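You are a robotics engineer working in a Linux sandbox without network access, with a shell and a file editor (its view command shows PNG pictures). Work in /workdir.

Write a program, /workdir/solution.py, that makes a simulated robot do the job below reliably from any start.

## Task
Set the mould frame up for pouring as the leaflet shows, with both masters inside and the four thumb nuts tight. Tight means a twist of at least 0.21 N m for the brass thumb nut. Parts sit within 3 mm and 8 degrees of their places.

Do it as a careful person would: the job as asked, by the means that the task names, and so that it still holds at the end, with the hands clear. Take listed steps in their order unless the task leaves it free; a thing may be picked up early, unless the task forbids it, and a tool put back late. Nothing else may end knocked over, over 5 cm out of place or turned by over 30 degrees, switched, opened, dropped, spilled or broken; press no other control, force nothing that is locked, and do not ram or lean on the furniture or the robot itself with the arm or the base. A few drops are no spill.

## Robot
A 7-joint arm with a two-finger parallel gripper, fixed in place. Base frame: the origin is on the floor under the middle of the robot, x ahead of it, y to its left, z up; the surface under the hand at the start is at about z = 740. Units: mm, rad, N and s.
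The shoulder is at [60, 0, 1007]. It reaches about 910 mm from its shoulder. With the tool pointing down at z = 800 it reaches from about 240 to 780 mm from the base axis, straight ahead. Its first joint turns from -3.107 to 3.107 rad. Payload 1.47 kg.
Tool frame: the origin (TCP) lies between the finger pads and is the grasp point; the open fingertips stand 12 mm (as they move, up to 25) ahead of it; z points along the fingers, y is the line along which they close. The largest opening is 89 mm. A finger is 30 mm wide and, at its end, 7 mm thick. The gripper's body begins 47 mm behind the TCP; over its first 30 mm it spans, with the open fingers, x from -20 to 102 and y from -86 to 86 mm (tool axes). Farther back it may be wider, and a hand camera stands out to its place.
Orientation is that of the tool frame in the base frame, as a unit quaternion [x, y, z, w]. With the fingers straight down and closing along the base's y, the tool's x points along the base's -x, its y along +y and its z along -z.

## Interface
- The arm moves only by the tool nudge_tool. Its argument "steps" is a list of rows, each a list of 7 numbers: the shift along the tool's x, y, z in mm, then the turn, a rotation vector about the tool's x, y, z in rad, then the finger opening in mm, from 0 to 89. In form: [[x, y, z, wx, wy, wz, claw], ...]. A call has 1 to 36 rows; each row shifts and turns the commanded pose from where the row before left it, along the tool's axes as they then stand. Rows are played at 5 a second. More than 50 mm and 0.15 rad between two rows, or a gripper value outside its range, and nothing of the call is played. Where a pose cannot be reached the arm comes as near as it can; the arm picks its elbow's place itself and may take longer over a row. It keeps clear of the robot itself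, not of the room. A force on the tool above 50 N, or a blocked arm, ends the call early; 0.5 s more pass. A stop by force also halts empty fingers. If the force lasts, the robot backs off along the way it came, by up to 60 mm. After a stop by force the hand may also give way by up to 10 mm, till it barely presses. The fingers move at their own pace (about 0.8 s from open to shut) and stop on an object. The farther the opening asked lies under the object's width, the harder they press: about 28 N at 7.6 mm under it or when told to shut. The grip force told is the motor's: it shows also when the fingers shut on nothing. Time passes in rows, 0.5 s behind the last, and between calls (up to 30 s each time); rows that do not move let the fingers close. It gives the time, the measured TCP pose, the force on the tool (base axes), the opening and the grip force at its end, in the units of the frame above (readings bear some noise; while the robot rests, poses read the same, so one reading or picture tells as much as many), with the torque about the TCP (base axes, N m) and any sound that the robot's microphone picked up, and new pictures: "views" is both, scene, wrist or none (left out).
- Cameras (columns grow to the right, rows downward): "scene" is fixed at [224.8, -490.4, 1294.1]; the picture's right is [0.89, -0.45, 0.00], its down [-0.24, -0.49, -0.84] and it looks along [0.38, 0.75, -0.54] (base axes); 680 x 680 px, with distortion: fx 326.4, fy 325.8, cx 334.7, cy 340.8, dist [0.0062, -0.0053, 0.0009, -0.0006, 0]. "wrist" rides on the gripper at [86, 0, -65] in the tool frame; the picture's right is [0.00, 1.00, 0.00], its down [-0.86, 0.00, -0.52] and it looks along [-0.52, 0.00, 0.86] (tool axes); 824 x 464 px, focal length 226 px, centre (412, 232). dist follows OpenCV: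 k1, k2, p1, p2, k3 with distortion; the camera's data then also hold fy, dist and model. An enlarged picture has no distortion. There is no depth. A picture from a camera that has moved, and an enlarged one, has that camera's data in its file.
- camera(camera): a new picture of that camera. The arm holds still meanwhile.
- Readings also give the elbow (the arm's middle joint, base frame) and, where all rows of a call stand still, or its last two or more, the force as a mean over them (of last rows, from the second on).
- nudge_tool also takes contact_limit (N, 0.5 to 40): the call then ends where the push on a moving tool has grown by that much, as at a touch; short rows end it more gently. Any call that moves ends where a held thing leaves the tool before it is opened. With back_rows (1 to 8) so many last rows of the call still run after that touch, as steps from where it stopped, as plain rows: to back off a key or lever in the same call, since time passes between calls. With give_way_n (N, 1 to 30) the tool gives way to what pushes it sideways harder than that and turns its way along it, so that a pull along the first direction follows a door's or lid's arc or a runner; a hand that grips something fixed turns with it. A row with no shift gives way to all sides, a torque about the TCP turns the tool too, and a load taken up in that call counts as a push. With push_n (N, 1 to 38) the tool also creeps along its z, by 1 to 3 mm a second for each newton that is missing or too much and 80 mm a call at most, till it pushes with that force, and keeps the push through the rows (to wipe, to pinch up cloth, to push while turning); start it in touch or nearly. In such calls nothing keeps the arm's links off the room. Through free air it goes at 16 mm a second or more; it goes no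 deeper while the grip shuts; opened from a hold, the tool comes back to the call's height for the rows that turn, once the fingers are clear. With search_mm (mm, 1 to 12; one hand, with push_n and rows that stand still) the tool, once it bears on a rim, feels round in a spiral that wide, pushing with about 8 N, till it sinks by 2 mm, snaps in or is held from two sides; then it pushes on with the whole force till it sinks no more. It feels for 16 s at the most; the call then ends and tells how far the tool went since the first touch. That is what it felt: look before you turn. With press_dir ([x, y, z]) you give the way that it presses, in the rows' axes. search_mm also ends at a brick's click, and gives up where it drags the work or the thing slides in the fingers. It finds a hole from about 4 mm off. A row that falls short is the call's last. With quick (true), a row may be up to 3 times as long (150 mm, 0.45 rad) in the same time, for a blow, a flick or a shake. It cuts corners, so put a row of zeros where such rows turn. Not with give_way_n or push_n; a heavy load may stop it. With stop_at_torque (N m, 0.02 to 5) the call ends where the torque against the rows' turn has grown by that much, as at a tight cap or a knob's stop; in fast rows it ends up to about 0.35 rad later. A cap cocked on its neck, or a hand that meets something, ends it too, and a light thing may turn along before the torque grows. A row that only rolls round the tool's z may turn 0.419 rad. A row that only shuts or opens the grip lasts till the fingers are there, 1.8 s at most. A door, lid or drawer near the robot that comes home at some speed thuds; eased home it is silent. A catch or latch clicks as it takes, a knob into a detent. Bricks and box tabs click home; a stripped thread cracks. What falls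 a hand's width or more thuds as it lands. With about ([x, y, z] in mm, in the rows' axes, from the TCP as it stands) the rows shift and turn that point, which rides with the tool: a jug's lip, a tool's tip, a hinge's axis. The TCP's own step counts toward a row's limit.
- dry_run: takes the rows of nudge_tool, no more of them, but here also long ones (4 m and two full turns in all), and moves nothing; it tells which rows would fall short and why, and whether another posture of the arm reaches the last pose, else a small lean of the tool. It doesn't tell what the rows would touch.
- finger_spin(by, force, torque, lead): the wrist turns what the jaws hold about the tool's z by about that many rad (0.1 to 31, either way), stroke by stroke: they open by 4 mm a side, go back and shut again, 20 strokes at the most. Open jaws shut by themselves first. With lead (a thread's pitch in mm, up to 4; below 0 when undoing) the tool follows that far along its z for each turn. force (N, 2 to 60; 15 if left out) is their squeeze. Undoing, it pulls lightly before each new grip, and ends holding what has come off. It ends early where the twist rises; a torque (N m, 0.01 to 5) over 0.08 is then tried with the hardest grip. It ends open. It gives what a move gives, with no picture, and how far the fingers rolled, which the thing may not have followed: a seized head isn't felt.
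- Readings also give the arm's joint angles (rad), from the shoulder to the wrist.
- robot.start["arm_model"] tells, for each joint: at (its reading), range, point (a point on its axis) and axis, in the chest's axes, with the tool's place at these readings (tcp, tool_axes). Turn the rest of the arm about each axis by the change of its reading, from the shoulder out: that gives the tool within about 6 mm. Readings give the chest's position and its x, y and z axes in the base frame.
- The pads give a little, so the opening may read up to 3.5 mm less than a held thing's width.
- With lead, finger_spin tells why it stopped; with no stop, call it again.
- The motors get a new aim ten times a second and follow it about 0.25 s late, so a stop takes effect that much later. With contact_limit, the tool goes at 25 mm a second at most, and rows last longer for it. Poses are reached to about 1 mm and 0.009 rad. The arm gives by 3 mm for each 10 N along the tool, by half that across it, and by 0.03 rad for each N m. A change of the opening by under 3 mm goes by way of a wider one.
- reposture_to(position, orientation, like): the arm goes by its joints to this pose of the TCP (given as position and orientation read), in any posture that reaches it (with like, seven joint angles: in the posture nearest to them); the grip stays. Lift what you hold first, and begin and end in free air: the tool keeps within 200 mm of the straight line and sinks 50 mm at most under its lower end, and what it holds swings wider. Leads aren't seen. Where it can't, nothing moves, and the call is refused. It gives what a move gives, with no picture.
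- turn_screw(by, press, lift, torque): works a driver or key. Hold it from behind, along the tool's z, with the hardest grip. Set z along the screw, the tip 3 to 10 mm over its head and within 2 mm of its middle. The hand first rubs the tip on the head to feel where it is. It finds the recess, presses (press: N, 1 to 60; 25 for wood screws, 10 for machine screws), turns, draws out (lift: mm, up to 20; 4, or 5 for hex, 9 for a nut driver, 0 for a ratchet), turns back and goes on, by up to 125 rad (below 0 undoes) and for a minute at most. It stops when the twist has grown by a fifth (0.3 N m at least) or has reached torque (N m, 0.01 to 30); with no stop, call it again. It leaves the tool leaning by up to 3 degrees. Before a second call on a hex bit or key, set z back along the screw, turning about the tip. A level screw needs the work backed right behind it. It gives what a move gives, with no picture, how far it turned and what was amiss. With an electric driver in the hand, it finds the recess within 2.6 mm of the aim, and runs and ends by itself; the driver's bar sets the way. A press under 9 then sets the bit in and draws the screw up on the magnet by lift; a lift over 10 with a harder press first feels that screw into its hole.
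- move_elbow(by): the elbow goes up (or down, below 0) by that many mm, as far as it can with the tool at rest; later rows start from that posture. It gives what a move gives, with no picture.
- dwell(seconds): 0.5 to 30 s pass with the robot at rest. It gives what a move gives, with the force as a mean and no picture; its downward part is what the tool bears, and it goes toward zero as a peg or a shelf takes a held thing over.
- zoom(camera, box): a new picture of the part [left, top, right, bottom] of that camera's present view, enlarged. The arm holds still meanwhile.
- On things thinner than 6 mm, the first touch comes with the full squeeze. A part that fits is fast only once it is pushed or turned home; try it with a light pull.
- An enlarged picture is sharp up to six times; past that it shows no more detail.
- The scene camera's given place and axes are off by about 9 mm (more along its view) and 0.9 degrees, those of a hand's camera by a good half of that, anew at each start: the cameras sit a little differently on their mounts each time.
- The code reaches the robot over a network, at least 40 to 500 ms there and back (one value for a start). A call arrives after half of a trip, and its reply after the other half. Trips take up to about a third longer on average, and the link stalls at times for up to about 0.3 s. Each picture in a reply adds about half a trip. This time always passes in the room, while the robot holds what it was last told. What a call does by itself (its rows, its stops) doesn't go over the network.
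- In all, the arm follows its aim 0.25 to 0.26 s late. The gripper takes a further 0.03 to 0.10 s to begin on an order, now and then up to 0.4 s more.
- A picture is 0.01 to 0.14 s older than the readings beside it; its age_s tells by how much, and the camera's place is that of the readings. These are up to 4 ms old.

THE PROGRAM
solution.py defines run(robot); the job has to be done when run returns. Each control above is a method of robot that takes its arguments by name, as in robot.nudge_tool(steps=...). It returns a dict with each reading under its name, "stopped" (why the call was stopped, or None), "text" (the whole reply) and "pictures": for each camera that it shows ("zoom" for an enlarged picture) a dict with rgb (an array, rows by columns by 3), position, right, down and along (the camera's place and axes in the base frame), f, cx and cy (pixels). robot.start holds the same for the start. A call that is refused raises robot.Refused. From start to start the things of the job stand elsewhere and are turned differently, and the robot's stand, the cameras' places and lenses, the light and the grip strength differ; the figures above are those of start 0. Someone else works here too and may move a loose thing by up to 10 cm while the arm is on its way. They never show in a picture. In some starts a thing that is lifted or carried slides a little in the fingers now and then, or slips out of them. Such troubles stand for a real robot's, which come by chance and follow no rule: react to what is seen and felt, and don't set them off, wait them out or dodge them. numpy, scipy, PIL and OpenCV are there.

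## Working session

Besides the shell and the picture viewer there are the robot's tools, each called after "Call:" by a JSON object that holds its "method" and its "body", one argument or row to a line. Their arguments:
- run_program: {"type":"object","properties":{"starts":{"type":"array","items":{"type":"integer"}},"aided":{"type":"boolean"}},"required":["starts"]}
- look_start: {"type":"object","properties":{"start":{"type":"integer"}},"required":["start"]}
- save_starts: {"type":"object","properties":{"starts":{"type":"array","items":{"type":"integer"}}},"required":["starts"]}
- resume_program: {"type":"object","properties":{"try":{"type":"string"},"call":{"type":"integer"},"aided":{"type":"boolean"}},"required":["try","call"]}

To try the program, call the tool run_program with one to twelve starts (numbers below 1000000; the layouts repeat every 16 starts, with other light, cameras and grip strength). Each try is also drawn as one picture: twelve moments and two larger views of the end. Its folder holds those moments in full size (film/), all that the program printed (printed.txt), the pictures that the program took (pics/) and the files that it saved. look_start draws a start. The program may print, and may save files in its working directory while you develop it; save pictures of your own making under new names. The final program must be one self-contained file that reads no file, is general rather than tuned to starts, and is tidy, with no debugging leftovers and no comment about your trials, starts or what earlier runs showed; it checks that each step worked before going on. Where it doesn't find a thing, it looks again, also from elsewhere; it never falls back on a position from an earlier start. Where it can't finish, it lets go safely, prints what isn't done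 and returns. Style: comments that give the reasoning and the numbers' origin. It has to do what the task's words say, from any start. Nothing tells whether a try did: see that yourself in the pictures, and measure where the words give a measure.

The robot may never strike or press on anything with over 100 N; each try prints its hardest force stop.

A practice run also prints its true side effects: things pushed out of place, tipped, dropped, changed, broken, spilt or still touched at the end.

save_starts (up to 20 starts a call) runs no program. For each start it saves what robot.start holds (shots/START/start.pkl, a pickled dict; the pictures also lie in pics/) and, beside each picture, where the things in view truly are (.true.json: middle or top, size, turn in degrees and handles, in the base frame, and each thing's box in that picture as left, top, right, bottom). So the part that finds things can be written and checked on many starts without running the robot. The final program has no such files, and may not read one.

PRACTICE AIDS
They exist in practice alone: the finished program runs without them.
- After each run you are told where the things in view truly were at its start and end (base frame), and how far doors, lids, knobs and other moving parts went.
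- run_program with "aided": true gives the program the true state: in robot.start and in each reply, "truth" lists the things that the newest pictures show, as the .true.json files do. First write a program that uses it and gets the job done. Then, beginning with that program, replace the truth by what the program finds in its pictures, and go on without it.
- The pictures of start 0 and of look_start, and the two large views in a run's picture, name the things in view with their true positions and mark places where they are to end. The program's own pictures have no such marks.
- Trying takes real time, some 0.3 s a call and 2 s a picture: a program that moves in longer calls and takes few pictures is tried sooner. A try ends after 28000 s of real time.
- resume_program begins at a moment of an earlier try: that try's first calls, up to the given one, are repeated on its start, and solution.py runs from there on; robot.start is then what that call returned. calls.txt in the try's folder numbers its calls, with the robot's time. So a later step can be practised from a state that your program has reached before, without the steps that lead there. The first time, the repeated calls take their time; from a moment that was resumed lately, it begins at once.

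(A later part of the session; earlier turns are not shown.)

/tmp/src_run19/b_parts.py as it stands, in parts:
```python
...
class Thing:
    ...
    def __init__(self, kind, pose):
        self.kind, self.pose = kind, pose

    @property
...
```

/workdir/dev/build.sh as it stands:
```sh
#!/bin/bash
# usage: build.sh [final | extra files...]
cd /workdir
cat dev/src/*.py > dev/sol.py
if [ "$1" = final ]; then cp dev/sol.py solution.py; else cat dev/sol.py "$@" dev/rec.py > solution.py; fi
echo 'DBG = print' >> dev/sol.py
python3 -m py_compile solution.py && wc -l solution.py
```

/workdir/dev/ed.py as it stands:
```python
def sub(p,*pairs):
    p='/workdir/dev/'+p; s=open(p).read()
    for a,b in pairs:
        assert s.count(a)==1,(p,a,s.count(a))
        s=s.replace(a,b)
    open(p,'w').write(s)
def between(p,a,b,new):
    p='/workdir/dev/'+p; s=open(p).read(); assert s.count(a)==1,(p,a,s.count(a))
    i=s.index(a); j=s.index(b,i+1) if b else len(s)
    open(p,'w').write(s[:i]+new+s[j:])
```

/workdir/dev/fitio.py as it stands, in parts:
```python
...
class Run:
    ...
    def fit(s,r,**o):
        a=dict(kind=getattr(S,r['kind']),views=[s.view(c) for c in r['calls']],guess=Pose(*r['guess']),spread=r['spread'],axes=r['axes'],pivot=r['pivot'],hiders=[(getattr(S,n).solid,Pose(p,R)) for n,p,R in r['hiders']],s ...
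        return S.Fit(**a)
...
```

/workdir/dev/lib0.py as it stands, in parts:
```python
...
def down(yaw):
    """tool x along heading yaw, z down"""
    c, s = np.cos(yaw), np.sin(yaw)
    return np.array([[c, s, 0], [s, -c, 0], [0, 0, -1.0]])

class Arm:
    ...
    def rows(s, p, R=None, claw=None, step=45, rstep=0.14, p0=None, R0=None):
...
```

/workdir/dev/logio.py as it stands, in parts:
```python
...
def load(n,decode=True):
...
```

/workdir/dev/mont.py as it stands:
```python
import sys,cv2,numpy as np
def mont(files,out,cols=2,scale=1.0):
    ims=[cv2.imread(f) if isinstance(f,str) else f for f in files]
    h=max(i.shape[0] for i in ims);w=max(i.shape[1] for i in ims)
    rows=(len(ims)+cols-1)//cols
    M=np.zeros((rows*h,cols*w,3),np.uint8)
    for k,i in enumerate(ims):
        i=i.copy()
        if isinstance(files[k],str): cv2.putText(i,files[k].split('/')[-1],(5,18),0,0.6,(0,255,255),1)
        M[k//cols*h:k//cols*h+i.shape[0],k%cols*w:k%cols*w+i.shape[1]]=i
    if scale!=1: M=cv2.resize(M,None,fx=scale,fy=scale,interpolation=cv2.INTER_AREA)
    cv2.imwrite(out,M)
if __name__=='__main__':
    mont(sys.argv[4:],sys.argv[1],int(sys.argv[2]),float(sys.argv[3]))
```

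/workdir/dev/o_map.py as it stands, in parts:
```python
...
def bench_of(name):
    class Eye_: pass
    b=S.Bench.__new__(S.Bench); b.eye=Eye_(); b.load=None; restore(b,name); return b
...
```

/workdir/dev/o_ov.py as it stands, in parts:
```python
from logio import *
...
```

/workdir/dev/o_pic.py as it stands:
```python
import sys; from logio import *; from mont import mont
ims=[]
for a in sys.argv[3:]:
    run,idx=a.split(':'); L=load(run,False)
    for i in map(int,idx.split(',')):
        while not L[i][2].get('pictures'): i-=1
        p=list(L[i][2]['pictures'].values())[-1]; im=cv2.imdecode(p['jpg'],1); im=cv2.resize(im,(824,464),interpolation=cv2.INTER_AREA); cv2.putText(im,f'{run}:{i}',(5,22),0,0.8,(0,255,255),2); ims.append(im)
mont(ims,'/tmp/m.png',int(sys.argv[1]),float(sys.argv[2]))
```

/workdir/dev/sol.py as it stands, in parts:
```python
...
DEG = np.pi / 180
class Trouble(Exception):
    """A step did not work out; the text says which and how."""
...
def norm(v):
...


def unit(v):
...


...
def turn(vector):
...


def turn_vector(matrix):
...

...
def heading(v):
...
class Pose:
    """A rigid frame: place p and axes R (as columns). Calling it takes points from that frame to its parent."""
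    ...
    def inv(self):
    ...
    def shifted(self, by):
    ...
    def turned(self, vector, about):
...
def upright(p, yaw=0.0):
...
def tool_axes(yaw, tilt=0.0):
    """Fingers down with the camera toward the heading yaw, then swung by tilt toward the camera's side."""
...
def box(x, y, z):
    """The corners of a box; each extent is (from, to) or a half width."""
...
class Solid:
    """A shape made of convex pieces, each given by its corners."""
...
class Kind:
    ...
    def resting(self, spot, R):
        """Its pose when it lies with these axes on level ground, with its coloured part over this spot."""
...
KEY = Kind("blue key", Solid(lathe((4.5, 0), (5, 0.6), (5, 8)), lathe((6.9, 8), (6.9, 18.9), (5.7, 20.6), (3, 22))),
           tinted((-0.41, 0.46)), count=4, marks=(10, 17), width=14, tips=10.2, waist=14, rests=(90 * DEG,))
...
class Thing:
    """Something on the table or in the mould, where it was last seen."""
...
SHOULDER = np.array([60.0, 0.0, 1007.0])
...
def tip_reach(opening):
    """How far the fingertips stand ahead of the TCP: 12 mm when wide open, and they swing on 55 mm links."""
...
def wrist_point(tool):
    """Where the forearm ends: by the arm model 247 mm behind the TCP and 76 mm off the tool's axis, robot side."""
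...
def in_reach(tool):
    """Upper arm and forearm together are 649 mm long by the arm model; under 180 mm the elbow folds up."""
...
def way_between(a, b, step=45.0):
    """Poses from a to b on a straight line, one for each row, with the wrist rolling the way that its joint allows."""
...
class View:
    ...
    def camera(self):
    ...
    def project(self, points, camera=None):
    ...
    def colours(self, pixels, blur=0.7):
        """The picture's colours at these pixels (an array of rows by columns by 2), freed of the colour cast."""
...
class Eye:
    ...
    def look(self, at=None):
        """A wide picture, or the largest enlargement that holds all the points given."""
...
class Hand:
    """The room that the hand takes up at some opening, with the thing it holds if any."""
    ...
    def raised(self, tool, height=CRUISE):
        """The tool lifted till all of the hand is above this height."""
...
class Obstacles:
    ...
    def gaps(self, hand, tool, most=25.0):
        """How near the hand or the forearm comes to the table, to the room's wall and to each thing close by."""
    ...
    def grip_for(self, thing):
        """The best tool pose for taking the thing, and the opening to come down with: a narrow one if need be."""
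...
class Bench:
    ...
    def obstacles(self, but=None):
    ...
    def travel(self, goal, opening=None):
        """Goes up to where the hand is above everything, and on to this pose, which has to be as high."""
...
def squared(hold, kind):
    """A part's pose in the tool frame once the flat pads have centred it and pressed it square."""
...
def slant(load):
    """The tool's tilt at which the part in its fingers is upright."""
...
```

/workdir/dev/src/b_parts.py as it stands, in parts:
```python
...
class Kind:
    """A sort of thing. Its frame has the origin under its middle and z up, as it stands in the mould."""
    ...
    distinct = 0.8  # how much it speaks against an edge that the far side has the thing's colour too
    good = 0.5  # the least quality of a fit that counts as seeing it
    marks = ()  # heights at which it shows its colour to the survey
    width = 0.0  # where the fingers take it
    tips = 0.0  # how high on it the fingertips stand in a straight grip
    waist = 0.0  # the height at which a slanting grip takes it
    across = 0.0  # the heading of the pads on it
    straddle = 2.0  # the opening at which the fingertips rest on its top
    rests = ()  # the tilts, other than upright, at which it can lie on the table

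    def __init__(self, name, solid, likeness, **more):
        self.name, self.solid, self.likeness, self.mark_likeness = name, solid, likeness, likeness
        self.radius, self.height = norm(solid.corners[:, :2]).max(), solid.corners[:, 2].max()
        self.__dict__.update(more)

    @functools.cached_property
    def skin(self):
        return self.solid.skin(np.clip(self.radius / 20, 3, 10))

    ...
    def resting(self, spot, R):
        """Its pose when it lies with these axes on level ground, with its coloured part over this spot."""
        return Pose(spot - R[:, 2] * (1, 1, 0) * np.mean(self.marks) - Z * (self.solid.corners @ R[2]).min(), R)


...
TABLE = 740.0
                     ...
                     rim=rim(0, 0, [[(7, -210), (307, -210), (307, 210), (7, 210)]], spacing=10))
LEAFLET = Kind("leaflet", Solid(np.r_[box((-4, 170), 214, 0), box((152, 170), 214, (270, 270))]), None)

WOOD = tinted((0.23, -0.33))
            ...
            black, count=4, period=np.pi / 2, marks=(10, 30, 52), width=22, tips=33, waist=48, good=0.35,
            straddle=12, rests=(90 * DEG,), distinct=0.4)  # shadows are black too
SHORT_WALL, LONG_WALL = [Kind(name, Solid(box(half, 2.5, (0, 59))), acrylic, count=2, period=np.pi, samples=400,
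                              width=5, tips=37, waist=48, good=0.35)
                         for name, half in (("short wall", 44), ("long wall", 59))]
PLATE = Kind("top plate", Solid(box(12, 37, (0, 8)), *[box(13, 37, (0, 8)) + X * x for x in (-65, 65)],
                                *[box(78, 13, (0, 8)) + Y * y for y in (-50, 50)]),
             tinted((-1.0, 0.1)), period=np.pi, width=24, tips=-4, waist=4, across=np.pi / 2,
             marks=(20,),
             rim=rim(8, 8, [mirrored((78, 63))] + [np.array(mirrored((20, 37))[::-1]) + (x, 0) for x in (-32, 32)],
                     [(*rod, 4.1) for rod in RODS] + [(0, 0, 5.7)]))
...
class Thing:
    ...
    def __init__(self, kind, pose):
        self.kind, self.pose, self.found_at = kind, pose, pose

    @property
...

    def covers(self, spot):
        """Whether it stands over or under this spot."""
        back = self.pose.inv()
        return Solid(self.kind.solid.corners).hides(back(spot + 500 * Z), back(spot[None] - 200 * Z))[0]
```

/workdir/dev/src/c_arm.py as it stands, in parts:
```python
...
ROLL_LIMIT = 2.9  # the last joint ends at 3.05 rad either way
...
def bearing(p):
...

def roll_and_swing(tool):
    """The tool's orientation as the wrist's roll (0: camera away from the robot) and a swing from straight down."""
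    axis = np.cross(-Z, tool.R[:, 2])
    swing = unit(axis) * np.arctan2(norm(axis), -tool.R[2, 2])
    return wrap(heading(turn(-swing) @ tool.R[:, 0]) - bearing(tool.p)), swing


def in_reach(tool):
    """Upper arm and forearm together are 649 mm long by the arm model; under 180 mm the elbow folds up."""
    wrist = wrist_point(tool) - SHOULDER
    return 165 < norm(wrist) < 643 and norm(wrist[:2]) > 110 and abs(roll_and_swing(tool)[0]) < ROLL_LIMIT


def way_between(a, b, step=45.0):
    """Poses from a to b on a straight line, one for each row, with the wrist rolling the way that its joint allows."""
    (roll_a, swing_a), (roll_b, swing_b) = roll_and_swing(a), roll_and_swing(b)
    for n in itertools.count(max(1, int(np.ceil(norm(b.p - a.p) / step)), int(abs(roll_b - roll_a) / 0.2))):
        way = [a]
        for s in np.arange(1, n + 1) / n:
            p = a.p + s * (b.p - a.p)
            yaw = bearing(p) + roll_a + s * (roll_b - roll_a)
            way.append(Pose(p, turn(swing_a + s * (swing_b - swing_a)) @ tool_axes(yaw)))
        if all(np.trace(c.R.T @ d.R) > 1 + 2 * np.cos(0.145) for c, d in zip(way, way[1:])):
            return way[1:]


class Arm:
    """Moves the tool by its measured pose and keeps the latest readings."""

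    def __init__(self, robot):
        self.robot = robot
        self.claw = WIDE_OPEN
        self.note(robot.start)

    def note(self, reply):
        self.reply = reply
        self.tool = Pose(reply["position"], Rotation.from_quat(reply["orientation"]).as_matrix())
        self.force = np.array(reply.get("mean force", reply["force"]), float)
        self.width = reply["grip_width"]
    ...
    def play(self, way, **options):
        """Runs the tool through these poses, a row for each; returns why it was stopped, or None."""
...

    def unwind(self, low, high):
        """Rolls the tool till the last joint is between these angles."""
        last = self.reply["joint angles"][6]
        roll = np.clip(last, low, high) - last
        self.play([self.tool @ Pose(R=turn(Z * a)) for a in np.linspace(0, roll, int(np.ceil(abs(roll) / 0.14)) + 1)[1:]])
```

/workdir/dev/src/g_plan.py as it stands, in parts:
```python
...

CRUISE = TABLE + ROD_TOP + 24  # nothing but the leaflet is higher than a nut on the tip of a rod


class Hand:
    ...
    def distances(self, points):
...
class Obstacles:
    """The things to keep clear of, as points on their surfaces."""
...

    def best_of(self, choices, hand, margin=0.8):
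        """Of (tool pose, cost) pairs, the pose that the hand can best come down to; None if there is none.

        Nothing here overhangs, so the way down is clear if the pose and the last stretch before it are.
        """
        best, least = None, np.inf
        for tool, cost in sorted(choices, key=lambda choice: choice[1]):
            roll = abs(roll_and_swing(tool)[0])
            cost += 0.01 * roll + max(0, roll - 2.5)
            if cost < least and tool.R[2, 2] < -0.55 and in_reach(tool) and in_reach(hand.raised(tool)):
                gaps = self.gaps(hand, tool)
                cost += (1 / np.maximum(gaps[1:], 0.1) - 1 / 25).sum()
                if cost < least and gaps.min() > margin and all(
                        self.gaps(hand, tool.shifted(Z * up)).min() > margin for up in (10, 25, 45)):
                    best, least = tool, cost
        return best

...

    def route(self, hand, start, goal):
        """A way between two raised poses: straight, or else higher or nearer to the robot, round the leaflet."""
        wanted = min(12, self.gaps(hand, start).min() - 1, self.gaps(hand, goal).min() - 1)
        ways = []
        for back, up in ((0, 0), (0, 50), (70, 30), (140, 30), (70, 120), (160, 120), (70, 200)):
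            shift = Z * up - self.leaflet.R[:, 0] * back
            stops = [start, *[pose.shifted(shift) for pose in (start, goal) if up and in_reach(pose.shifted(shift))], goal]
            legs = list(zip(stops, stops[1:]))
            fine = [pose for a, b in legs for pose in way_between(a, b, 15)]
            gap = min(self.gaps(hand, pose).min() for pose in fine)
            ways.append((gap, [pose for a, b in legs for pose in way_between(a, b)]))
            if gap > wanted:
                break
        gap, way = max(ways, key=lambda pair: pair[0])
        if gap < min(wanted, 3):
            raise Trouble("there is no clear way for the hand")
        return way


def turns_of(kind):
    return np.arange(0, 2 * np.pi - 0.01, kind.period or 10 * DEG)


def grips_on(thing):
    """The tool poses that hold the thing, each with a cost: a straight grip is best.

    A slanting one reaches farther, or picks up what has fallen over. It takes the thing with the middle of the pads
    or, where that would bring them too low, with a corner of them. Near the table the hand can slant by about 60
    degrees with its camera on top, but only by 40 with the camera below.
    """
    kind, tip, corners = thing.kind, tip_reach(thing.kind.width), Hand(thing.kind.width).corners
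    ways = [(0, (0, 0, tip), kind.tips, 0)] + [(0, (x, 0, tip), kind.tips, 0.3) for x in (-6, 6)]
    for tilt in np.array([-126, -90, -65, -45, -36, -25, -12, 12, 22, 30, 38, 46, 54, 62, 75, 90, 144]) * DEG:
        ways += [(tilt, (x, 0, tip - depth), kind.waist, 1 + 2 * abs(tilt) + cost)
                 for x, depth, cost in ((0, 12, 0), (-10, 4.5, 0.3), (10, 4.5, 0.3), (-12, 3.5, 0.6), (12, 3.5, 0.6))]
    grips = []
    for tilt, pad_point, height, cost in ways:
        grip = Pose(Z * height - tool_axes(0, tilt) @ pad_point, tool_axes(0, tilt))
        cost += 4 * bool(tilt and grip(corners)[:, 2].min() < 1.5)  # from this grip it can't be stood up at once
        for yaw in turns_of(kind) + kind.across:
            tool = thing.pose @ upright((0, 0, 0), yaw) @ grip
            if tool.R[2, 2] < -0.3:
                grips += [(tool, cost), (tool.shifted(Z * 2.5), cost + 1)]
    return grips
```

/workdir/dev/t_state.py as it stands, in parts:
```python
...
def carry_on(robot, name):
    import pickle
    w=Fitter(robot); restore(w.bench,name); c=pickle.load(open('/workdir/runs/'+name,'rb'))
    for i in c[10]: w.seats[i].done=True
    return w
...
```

View /tmp/m.png

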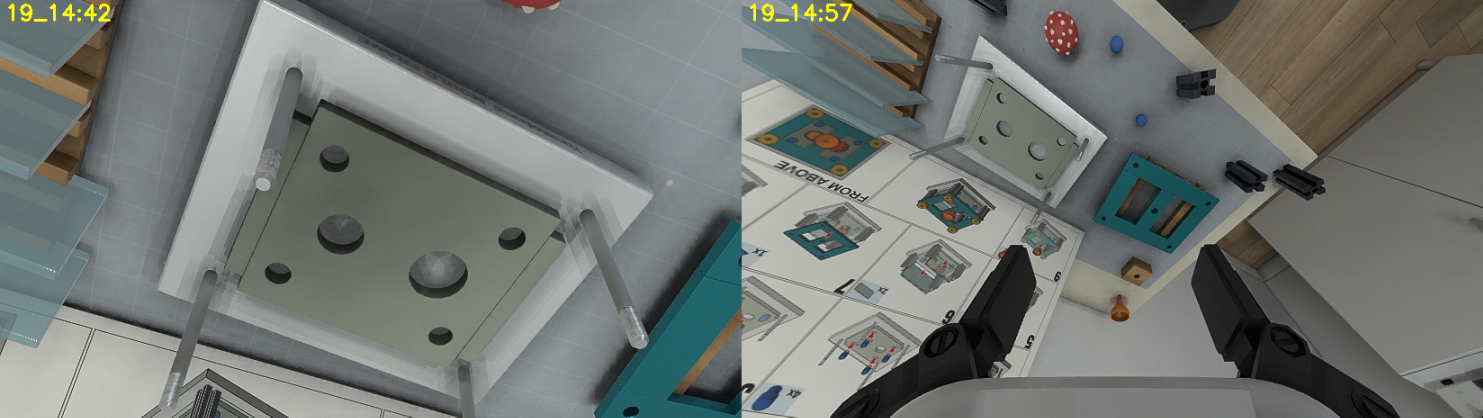

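```bash
cd /workdir && grep -m3 -E 'state 0|survey' runs/019_start14/out.txt; cat > dev/t_tmp.py <<'E'
def run(robot):
    import re
    w=carry_on(robot,'019_start14/cal.pkl'); b=w.bench; arm=w.arm
    key=max([t for t in b.loose if t.kind is KEY],key=lambda t:norm(t.pose.p-SHOULDER))
    L=b.leaflet.pose; tip=tip_reach(14)
    def grasp(h,t,x=0,d=12):
        R=tool_axes(L.yaw+h*DEG,t*DEG); return Pose(key.pose(Z*14)-R@(x,0,tip-d),R)
    hand=Hand(21)
    stage=hand.raised(grasp(9,58).shifted(-L.R[:,1]*45-L.R[:,0]*50))
    b.travel(stage,21); print(arm.reply['joint angles'],arm.tool.p-stage.p)
    b.eye.look(); robot.camera(camera='scene')
    for h in (3,6,9,12,15):
        out=[]
        for t in (46,52,58,64,70):
            g=grasp(h,t); rows=[]
            way=way_between(arm.tool,g)
            for a,c in zip([arm.tool]+way,way):
                s=a.inv()@c; rows.append([float(v) for v in (*s.p,*turn_vector(s.R),21)])
            r=robot.dry_run(steps=rows); f=r.get('would fall short')
            m=re.findall(r'short by ([\d.]+) mm and ([\d.]+)',str(f))
            behind=g.p-247*g.R[:,2]-SHOULDER; al=behind@g.R[:,2]
            out.append(f"{t}:{norm(wrist_point(g)-SHOULDER):.0f}/{np.hypot(al,np.sqrt(behind@behind-al*al)-76):.0f} {m[-1] if m else 'ok'}")
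        print(h,*out,sep='  ')
    print(r['text'][-500:])
E
sed -i 's/    for i in c\[10\]: /    for i in (c[10] if len(c)>10 else []): /' dev/t_state.py; dev/build.sh dev/t_state.py dev/t_tmp.py
```

```text
  66 survey lacks [] 23
  66 state 0 t 66.2
 189 survey lacks [] 20
1808 solution.py
```

Call:
{"method": "resume_program", "body": {
  "try": "019_start14",
  "call": 66
}}

```text
start 14: the program ran to its end; ended at 76 s after 31 calls; force stops 0; side effects: none; picture: runs/027_start14/film.png
truly, at the start (base frame, mm): mould frame base middle [479.0, 371.0, 788.0], turned -50.0 degrees; toadstool master middle [393.0, 282.0, 762.0], turned -177.0 degrees; acorn master middle [556.0, 97.0, 762.0], turned -68.0 degrees; blue register key middle [325.0, 380.0, 751.0], turned -141.0 degrees; blue register key middle [767.0, 123.0, 751.0], turned -33.0 degrees; blue register key middle [340.0, 300.0, 751.0], turned -169.0 degrees; blue register key middle [869.0, 311.0, 751.0], turned 169.0 degrees; slotted corner post middle [265.0, 354.0, 770.0], turned -92.0 degrees; slotted corner post middle [198.0, 478.0, 770.0], turned -95.0 degrees; slotted corner post middle [125.0, 502.0, 770.0], turned -66.0 degrees; slotted corner post middle [455.0, 235.0, 770.0], turned -113.0 degrees; short acrylic wall middle [559.0, 211.0, 778.0], turned -51.0 degrees; short acrylic wall middle [588.0, 235.0, 778.0], turned -51.0 degrees; long acrylic wall middle [617.0, 258.0, 778.0], turned -51.0 degrees; long acrylic wall middle [646.0, 281.0, 778.0], turned -51.0 degrees; teal top plate middle [324.0, 515.0, 758.0], turned -40.0 degrees
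truly, at the end (base frame, mm): mould frame base middle [479.0, 371.0, 788.0], turned -50.0 degrees; toadstool master middle [393.0, 282.0, 762.0], turned -177.0 degrees; acorn master middle [556.0, 97.0, 762.0], turned -68.0 degrees; blue register key middle [325.0, 380.0, 751.0], turned -141.0 degrees; blue register key middle [767.0, 123.0, 751.0], turned -33.0 degrees; blue register key middle [340.0, 300.0, 751.0], turned -169.0 degrees; blue register key middle [869.0, 311.0, 751.0], turned 169.0 degrees; slotted corner post middle [265.0, 354.0, 770.0], turned -92.0 degrees; slotted corner post middle [198.0, 478.0, 770.0], turned -95.0 degrees; slotted corner post middle [125.0, 502.0, 770.0], turned -66.0 degrees; slotted corner post middle [455.0, 235.0, 770.0], turned -113.0 degrees; short acrylic wall middle [559.0, 211.0, 778.0], turned -51.0 degrees; short acrylic wall middle [588.0, 235.0, 778.0], turned -51.0 degrees; long acrylic wall middle [617.0, 258.0, 778.0], turned -51.0 degrees; long acrylic wall middle [646.0, 281.0, 778.0], turned -51.0 degrees; teal top plate middle [324.0, 515.0, 758.0], turned -40.0 degrees
0 troubles
```

```bash
cd /workdir && cat runs/027_start14/out.txt | cut -c1-260; cd dev; python3 - <<'E'
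from logio import *
from mont import mont
L=load('27_14'); ims=[]
for n,kw,r in L[1:]:
    for k,p in r.get('pictures',{}).items():
        im=p['rgb'][:,:,::-1]
        if k=='scene': im=cv2.resize(im[200:400,200:555],(824,464),interpolation=cv2.INTER_CUBIC)
        ims.append(im.copy())
mont(ims[-2:],'/tmp/m.png',2,0.9)
E
```

```text
[-0.208, 1.206, 0.803, 1.04, 0.243, 0.393, -1.239] [ 0.39345725 -1.56305309  0.91811418]
3  46:654/654 ('12.0', '0.017')  52:647/646 ok  58:642/641 ok  64:640/638 ok  70:640/637 ok
6  46:658/657 ('21.0', '0.035')  52:650/650 ok  58:646/645 ok  64:643/642 ok  70:643/641 ok
9  46:662/661 ('32.0', '0.052')  52:654/654 ('13.0', '0.0')  58:650/649 ok  64:648/646 ok  70:648/645 ok
12  46:666/666 ('7.0', '0.017')  52:659/659 ('25.0', '0.017')  58:655/654 ('12.0', '0.0')  64:652/651 ok  70:652/650 ok
15  46:671/671 ('14.0', '0.017')  52:665/664 ('32.0', '0.035')  58:660/659 ('24.0', '0.017')  64:658/657 ('20.0', '0.017')  70:658/656 ('13.0', '0.017')
would fall short: row 4 (row 4: the arm is stretched; short by 13.0 mm and 0.017 rad; no clear posture reaches the last pose from here)
```

View /tmp/m.png

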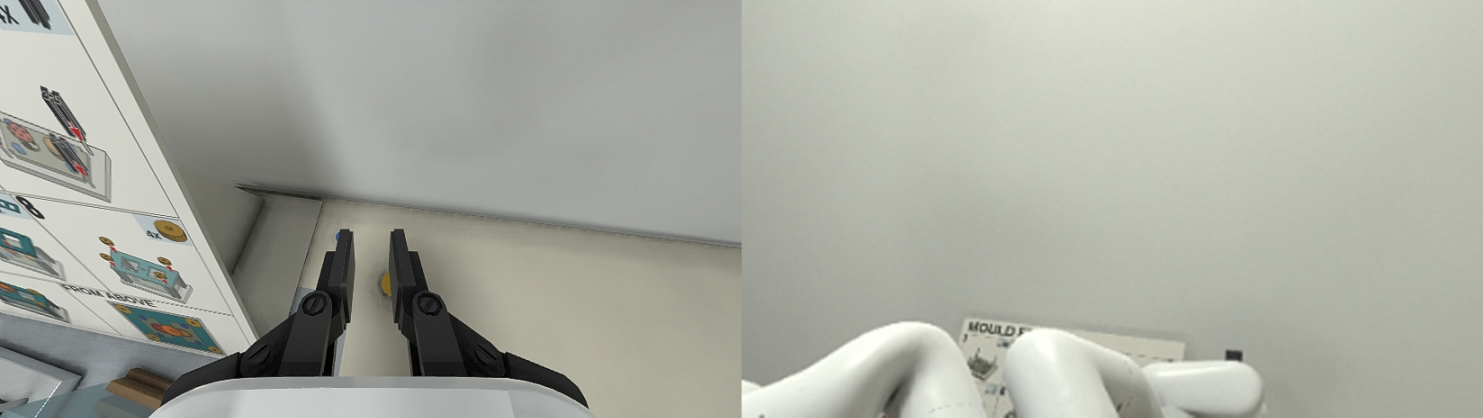

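```bash
cd /workdir/dev && export OMP_NUM_THREADS=1 && python3 - <<'E'
from o_map import *
b=bench_of('026_start16/state168.pkl')
key=[t for t in b.loose if t.pose.lean>1][0]; b.loose.remove(key)
L=load('26_16',False); r=L[212][2]; tool=Pose(r['position'],Rot.from_quat(r['orientation']).as_matrix())
print(tool.R, tool.p)
for yaw in (tool.yaw,tool.yaw+np.pi):
    key.pose=KEY.resting(np.array([538,-50,740.]),turn(Z*yaw)@turn(Y*np.pi/2))
    t,op=b.obstacles().grip_for(key); print(t.p,t.R[:,2],t.R[:,0],op)
    ld=Thing(KEY,squared(t.inv()@key.pose,KEY)); print('slant',slant(ld)/DEG,ld.pose.p)
    R=tool_axes(0,slant(ld)); g=KEY.resting(np.array([538,-50,740.]),R@ld.pose.R)@ld.pose.inv()
    print(b.obstacles().gaps(Hand(20),g),in_reach(g))
E
```

```text
[[ 0.58 -0.01  0.81]
 [-0.   -1.   -0.01]
 [ 0.81  0.   -0.58]] [523.8 -50.6 769.7]
[541.41 -50.02 771.32] [-0.59  0.   -0.81] [ 0.81 -0.   -0.59] 28
slant 54.00000000000001 [ 0.67  0.   29.69]
[-10.32  25.    25.  ] True
[527.19 -49.93 769.22] [ 0.81 -0.   -0.59] [ 0.59 -0.    0.81] 28
slant -36.00000000000001 [-3.77 -0.   32.79]
[-5.02 25.  ] True
```

```bash
cd /workdir/dev && cp -r src src_r26
python3 - <<'E'
from ed import *
# ---- parts
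sub('src/b_parts.py',
("""LEAFLET = Kind("leaflet", Solid(np.r_[box((-4, 170), 214, 0), box((152, 170), 214, (270, 270))]), None)
""","""LEAFLET = Kind("leaflet", Solid(np.r_[box((-3, 8), 211, 0), box((153, 164), 211, (270, 270))],  # board
                                np.r_[box((0, 200), 135, 0), box((153, 170), 135, (270, 270))],  # its props
                                box((0, 200), 211, (0, 5))), None)  # foot
"""),
("""    rests = ()  # the tilts, other than upright, at which it can lie on the table
""","""    rests = ()  # the tilts, other than upright, at which it can lie on the table
    reversible = False  # either end may be its top
"""),
("""straddle=12, rests=(90 * DEG,), distinct=0.4)  # shadows are black too""","""straddle=12, rests=(90 * DEG,), reversible=True, distinct=0.4)  # shadows are black too"""),
("""                              width=5, tips=37, waist=48, good=0.35)
                         for name, half in (("short wall", 44), ("long wall", 59))]
""","""                              width=5, tips=37, waist=48, good=0.35, rests=(90 * DEG,), reversible=True)
                         for name, half in (("short wall", 44), ("long wall", 59))]
# A wall that lies flat can only be taken by its long edges; from that grip it is stood on one of its ends.
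ON_END = {wall: Kind(wall.name, Solid(box(2.5, 29.5, (0, length))), acrylic, period=np.pi, samples=400, width=59,
                     tips=length - 22, waist=length / 2, good=0.35, rests=(90 * DEG,), reversible=True)
          for wall, length in ((SHORT_WALL, 88), (LONG_WALL, 118))}
"""),
("""             marks=(20,),
""","""             marks=(20,), reversible=True,
"""),
("""        \"\"\"Its pose when it lies with these axes on level ground, with its coloured part over this spot.\"\"\"
        return Pose(spot - R[:, 2] * (1, 1, 0) * np.mean(self.marks) - Z * (self.solid.corners @ R[2]).min(), R)
""","""        \"\"\"Its pose when it lies with these axes on level ground, with its middle over this spot.\"\"\"
        return Pose(spot - R @ self.solid.middle * (1, 1, 0) - Z * (self.solid.corners @ R[2]).min(), R)
"""),
("""        self.kind, self.pose, self.found_at = kind, pose, pose
""","""        self.kind, self.pose = kind, pose
"""),
("""    def covers(self, spot):""","""    def recast(self, kind, R):
        return Thing(kind, Pose(self.middle - R @ kind.solid.middle, R))

    def guises(self):
        \"\"\"The same part with each end that may become its top.\"\"\"
        guises = [self]
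        if self.kind in ON_END and abs(self.pose.R[2, 1]) > 0.4:
            guises.append(self.recast(ON_END[self.kind], np.roll(self.pose.R, -1, 1)))
        if self.kind.reversible:
            guises += [guise.recast(guise.kind, guise.pose.R * (1, -1, -1)) for guise in guises]
            guises = [guise for guise in guises if guise.pose.lean < 110 * DEG]
        return guises

    def covers(self, spot):"""))
# ---- arm
between('src/c_arm.py','def roll_and_swing','class Arm','''def roll_and_swing(tool):
    """The tool's orientation as the wrist's roll (0: camera away from the robot) and a swing from straight down.

    Both are taken in axes that turn with the arm, x pointing away from the robot.
    """
    R = turn(-Z * bearing(tool.p)) @ tool.R
    axis = np.cross(-Z, R[:, 2])
    swing = unit(axis) * np.arctan2(norm(axis), -R[2, 2])
    return heading(turn(-swing) @ R[:, 0]), swing


def rolled_and_swung(p, roll, swing):
    return Pose(p, turn(Z * bearing(p)) @ turn(swing) @ tool_axes(roll))


def in_reach(tool):
    """Upper arm and forearm together are 649 mm long by the arm model; under 165 mm the elbow folds up.

    A hand that slants by over 42 degrees passes the line of the forearm. Unless the arm is nearly stretched, it has to
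    do that in the arm's own plane, or the wrist swings round into its stops.
    """
    wrist, (roll, swing) = wrist_point(tool) - SHOULDER, roll_and_swing(tool)
    askew = np.arccos(-unit(swing)[1]) if norm(swing) > 42 * DEG else 0
    return (165 < norm(wrist) < 645 and norm(wrist[:2]) > 110 and abs(roll) < ROLL_LIMIT
            and norm(swing) < 65 * DEG and askew < (50 if norm(wrist) > 560 else 16) * DEG)


def way_between(a, b, step=45.0):
    """Poses from a to b on a straight line, one for each row, with the wrist rolling the way that its joint allows."""
    (roll_a, swing_a), (roll_b, swing_b) = roll_and_swing(a), roll_and_swing(b)
    for n in itertools.count(max(1, int(np.ceil(norm(b.p - a.p) / step)), int(abs(roll_b - roll_a) / 0.2))):
        way = [a] + [rolled_and_swung(a.p + s * (b.p - a.p), roll_a + s * (roll_b - roll_a),
                                      swing_a + s * (swing_b - swing_a)) for s in np.arange(1, n + 1) / n]
        if all(np.trace(c.R.T @ d.R) > 1 + 2 * np.cos(0.145) for c, d in zip(way, way[1:])):
            return way[1:]


''')
between('src/c_arm.py','    def unwind',None,'''    def unwind(self, low, high):
        """Rolls the tool till the last joint is between these angles."""
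        last = self.reply["joint angles"][6]
        self.swing_by(self.tool.R[:, 2] * (np.clip(last, low, high) - last))

    def swing_by(self, vector):
        shares = np.linspace(0, 1, int(np.ceil(norm(vector) / 0.14)) + 1)[1:]
        self.play([self.tool.turned(vector * share, self.tool.p) for share in shares])

    def straighten(self):
        """Points the fingers down in stages, as the wrist may swing round meanwhile and use up the last joint."""
        for share in (1 / 3, 1 / 2, 1):
            self.unwind(-1.8, 1.8)
            swing = turn(Z * bearing(self.tool.p)) @ roll_and_swing(self.tool)[1]
            if norm(swing) > 0.3:
                self.swing_by(-swing * share)

    def wound_up(self):
        """Whether the upper arm or the forearm is twisted by more than about a quarter turn."""
        angles = self.reply["joint angles"]
        return abs(angles[2]) > 1.7 or abs(angles[4]) > 2


''')
# ---- plan
between('src/g_plan.py','    def best_of','    def route','''    def way_out(self, hand, tool):
        """The stops from this pose up above everything: straight up, or aside first from under the leaflet's board."""
        top, side = hand.raised(tool), np.sign(self.leaflet.inv()(tool.p)[1])
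        if self.leaflet.inv()(tool(hand.corners))[:, 0].max() < 0 or top.p[2] < tool.p[2] + 45:
            return [top]
        stand, low = Obstacles([Thing(LEAFLET, self.leaflet)], self.leaflet), tool.shifted(45 * Z)
        for aside in (0, 10, 20, 30):
            shift = self.leaflet.R @ (-aside, side * aside, 0)
            way = way_between(low.shifted(shift), top.shifted(shift), 15)
            if all(stand.gaps(hand, pose)[2:].min(initial=25) > 5 for pose in way):
                break
        return [low, low.shifted(shift), top.shifted(shift)] if aside else [top]

    def best_of(self, choices, hand, margin=0.8):
        """Of (tool pose, cost) pairs, the pose that the hand can best come down to and its cost; None if there is none."""
        best, least = None, np.inf
        for tool, cost in sorted(choices, key=lambda choice: choice[1]):
            if cost < least and in_reach(tool):
                gaps, roll = self.gaps(hand, tool), abs(roll_and_swing(tool)[0])
                cost += 0.01 * roll + max(0, roll - 2.5) + (1 / np.maximum(gaps[1:], 0.1) - 1 / 25).sum()
                if (cost < least and gaps.min() > margin and all(map(in_reach, self.way_out(hand, tool)))
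                        and all(self.gaps(hand, tool.shifted(Z * up)).min() > margin for up in (10, 25, 45))):
                    best, least = tool, cost
        return best, least

    def grip_for(self, thing):
        """The guise in which to take the thing, the tool's pose for it, and the opening: a narrow one if need be."""
        found = []
        for guise in thing.guises():
            grips, least = grips_on(guise), np.inf
            for spare, extra in ((14, 0), (7, 1)):
                opening = guise.kind.width + spare
                tool, least = self.best_of([grip for grip in grips if grip[1] + extra < least], Hand(opening))
                found.append((least + extra + 6 * (guise.kind is not thing.kind), guise, tool, opening))
        _, guise, tool, opening = min(found, key=lambda grip: grip[0])
        if tool is None:
            raise Trouble(f"the hand can't get at the {thing.kind.name}")
        return guise, tool, opening

''')
between('src/g_plan.py','def turns_of',None,'''def turns_of(kind):
    return np.arange(0, 2 * np.pi - 0.01, kind.period or 6 * DEG)


def grips_on(thing):
    """The tool poses that hold the thing, each with a cost: a straight grip is best.

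    A slanting one reaches farther, or picks up what has fallen over. It takes the thing with the middle of the pads
    or, where that would bring them too low, with a corner of them. Near the table the hand can slant by about 62
    degrees with its camera on top, but only by 38 with the camera below.
    """
    kind, tip, hand = thing.kind, tip_reach(thing.kind.width), Hand(thing.kind.width + 4)
    ways = [(0, (0, 0, tip), kind.tips, 0)] + [(0, (x, 0, tip), kind.tips, 0.3) for x in (-6, 6)]
    for tilt in np.outer((-1, 1), (12, 20, 28, 36, 45, 54, 62, 75, 90, 105, 118, 126, 144, 180)).flat:
        ways += [(tilt * DEG, (x, 0, tip - depth), kind.waist, 1 + abs(tilt) / 30 + cost)
                 for x, depth, cost in ((0, 12, 0), (0, 4.5, 0.2), (-10, 4.5, 0.3), (10, 4.5, 0.3), (-12, 3.5, 0.6),
                                        (12, 3.5, 0.6))]
    frames = [thing.pose @ upright((0, 0, 0), yaw) for yaw in turns_of(kind) + kind.across]
    grips = []
    for tilt, pad_point, height, cost in ways:
        grip = Pose(Z * height - tool_axes(0, tilt) @ pad_point, tool_axes(0, tilt))
        if tilt and hand.distances(grip.inv()(kind.skin @ turn(Z * kind.across))).min() < 0:
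            continue
        cost += 4 * bool(tilt and grip(hand.corners)[:, 2].min() < 1 - LAST_DROP)  # it can't be stood up from this grip
        for tool in (frame @ grip for frame in frames if frame.R[2] @ grip.R[:, 2] < -0.4):
            least = max(0, TABLE + 1 - tool(hand.corners)[:, 2].min())
            grips += [(tool.shifted(Z * lift), cost + 0.4 * lift) for lift in (least, least + 2.5)
                      if lift < (3.6 if tilt else 5.5)]
    return grips


''')
sub('src/g_plan.py',("""nut on the tip of a rod
""","""nut on the tip of a rod
LAST_DROP = 6.5  # a part that the fingers stand out under may be let go this high over the table
"""))
E
grep -n "best_of\|grip_for\|found_at\|relax_arm" src/*.py | cut -c1-170
```

```text
src/g_plan.py:65:    def best_of(self, choices, hand, margin=0.8):
src/g_plan.py:77:    def grip_for(self, thing):
src/g_plan.py:84:                tool, least = self.best_of([grip for grip in grips if grip[1] + extra < least], Hand(opening))
src/h_bench.py:50:    def relax_arm(self):
src/h_bench.py:129:        goal = self.obstacles().best_of(choices, hand)
src/i_work.py:59:        tool, opening = bench.obstacles(thing).grip_for(thing)
src/i_work.py:118:            tool = obstacles.best_of([(tool, choice[0]) for tool, choice in choices.items()], hand, 0)
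src/i_work.py:142:        bench.travel(Hand(self.arm.width, load).raised(load.found_at @ load.pose.inv()))
src/i_work.py:144:        goal = load.found_at @ load.pose.inv()
src/i_work.py:171:        tool = bench.obstacles().best_of([(tool, 0) for tool in tools], Hand(kind.width + 6))
src/i_work.py:297:        tool = self.bench.obstacles(part).best_of(
src/i_work.py:355:                self.bench.relax_arm()
```

```bash
cd /workdir/dev && export OMP_NUM_THREADS=1 && cat > o_acr.py <<'E'
from fitio import *
for run in ('26_18','26_21','26_22','21_9','26_26'):
    R=Run(run); I=[];O=[]
    for r in R.F:
        if r['kind'] in('SHORT_WALL','LONG_WALL') and r['by']=='check_load' and r['quality']>0.8 and r['spread'][2]<1:
            f=R.fit(r); t=f.traces[0]; v=t.view; px=v.project(f.pose(t.points))
            c=v.colours(px[:,None]+t.normals[:,None]*np.array([-4,4])[:,None]); I.append(c[:,0]); O.append(c[:,1])
    I=np.concatenate(I);O=np.concatenate(O); w=np.ones(len(I))
    for _ in range(10):
        mo=np.average(O,0,w); mi=np.average(I,0,w); k=((O-mo)*(I-mi)*w[:,None]).sum()/((O-mo)**2*w[:,None]).sum()
        res=I-k*O; w=1/(1+(norm(res-(mi-k*mo))/8)**2)
    print(run,len(I),'k',round(k,2),'add',mi-k*mo)
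    for kk in (0.5,0.55,0.6,0.65):
        res=I-kk*O; print('   ',kk,'g',np.percentile(res[:,1],(10,50,90)).round(),'r/g',np.percentile(res[:,0]/res[:,1],(10,50,90)),'b/g',np.percentile(res[:,2]/res[:,1],(10,50,90)))
E
timeout 500 python3 o_acr.py; python3 - <<'E'
import re
print([l.split()[0] for l in open('/workdir/runs/026_start21/out.txt') if 'wall' in l or 'sits' in l][10:20])
E
```

```text
26_18 847 k 0.14 add [107.74 125.92 134.53]
    0.5 g [ 44.  90. 117.] r/g [0.57 0.83 0.87] b/g [1.06 1.09 1.13]
    0.55 g [ 33.  84. 115.] r/g [0.41 0.83 0.87] b/g [1.06 1.1  1.16]
    0.6 g [ 21.  80. 113.] r/g [0.13 0.82 0.87] b/g [1.06 1.11 1.19]
    0.65 g [  9.  75. 111.] r/g [-0.2   0.82  0.87] b/g [1.05 1.11 1.21]
26_21 851 k 0.14 add [100.05 117.96 125.89]
    0.5 g [ 37.  77. 114.] r/g [0.44 0.81 0.87] b/g [1.05 1.1  1.18]
    0.55 g [ 26.  71. 113.] r/g [0.2  0.79 0.87] b/g [1.05 1.11 1.23]
    0.6 g [ 15.  66. 112.] r/g [-0.35  0.78  0.87] b/g [1.05 1.12 1.36]
    0.65 g [  4.  60. 110.] r/g [-1.23  0.79  0.87] b/g [1.04 1.11 1.58]
26_22 945 k 0.06 add [121.36 141.32 150.52]
    0.5 g [ 47.  95. 140.] r/g [0.58 0.82 0.86] b/g [1.06 1.09 1.14]
    0.55 g [ 37.  90. 138.] r/g [0.47 0.81 0.86] b/g [1.06 1.1  1.16]
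    0.6 g [ 26.  85. 136.] r/g [0.33 0.81 0.86] b/g [1.06 1.11 1.19]
    0.65 g [ 15.  80. 135.] r/g [0.14 0.81 0.86] b/g [1.06 1.11 1.22]
21_9 449 k 0.06 add [122.68 141.76 149.84]
    0.5 g [ 55.  99. 134.] r/g [0.65 0.83 0.88] b/g [1.06 1.09 1.13]
    0.55 g [ 44.  95. 133.] r/g [0.61 0.83 0.89] b/g [1.06 1.1  1.15]
    0.6 g [ 34.  90. 131.] r/g [0.52 0.82 0.89] b/g [1.06 1.1  1.18]
    0.65 g [ 23.  85. 129.] r/g [0.36 0.82 0.89] b/g [1.06 1.11 1.21]
26_26 863 k 0.15 add [112.17 130.58 138.63]
    0.5 g [ 54.  92. 127.] r/g [0.56 0.82 0.88] b/g [1.06 1.08 1.14]
    0.55 g [ 43.  88. 125.] r/g [0.45 0.82 0.88] b/g [1.06 1.09 1.18]
    0.6 g [ 34.  82. 123.] r/g [0.27 0.81 0.88] b/g [1.06 1.09 1.25]
    0.65 g [ 24.  76. 121.] r/g [-0.02  0.81  0.88] b/g [1.05 1.09 1.33]
['352', '373', '377', '399', '403', '423', '427', '449', '476', '509']
```

```bash
cd /workdir/dev && python3 o_pic.py 2 0.8 26_21:62,410,449,55
```

```text
(no output)
```

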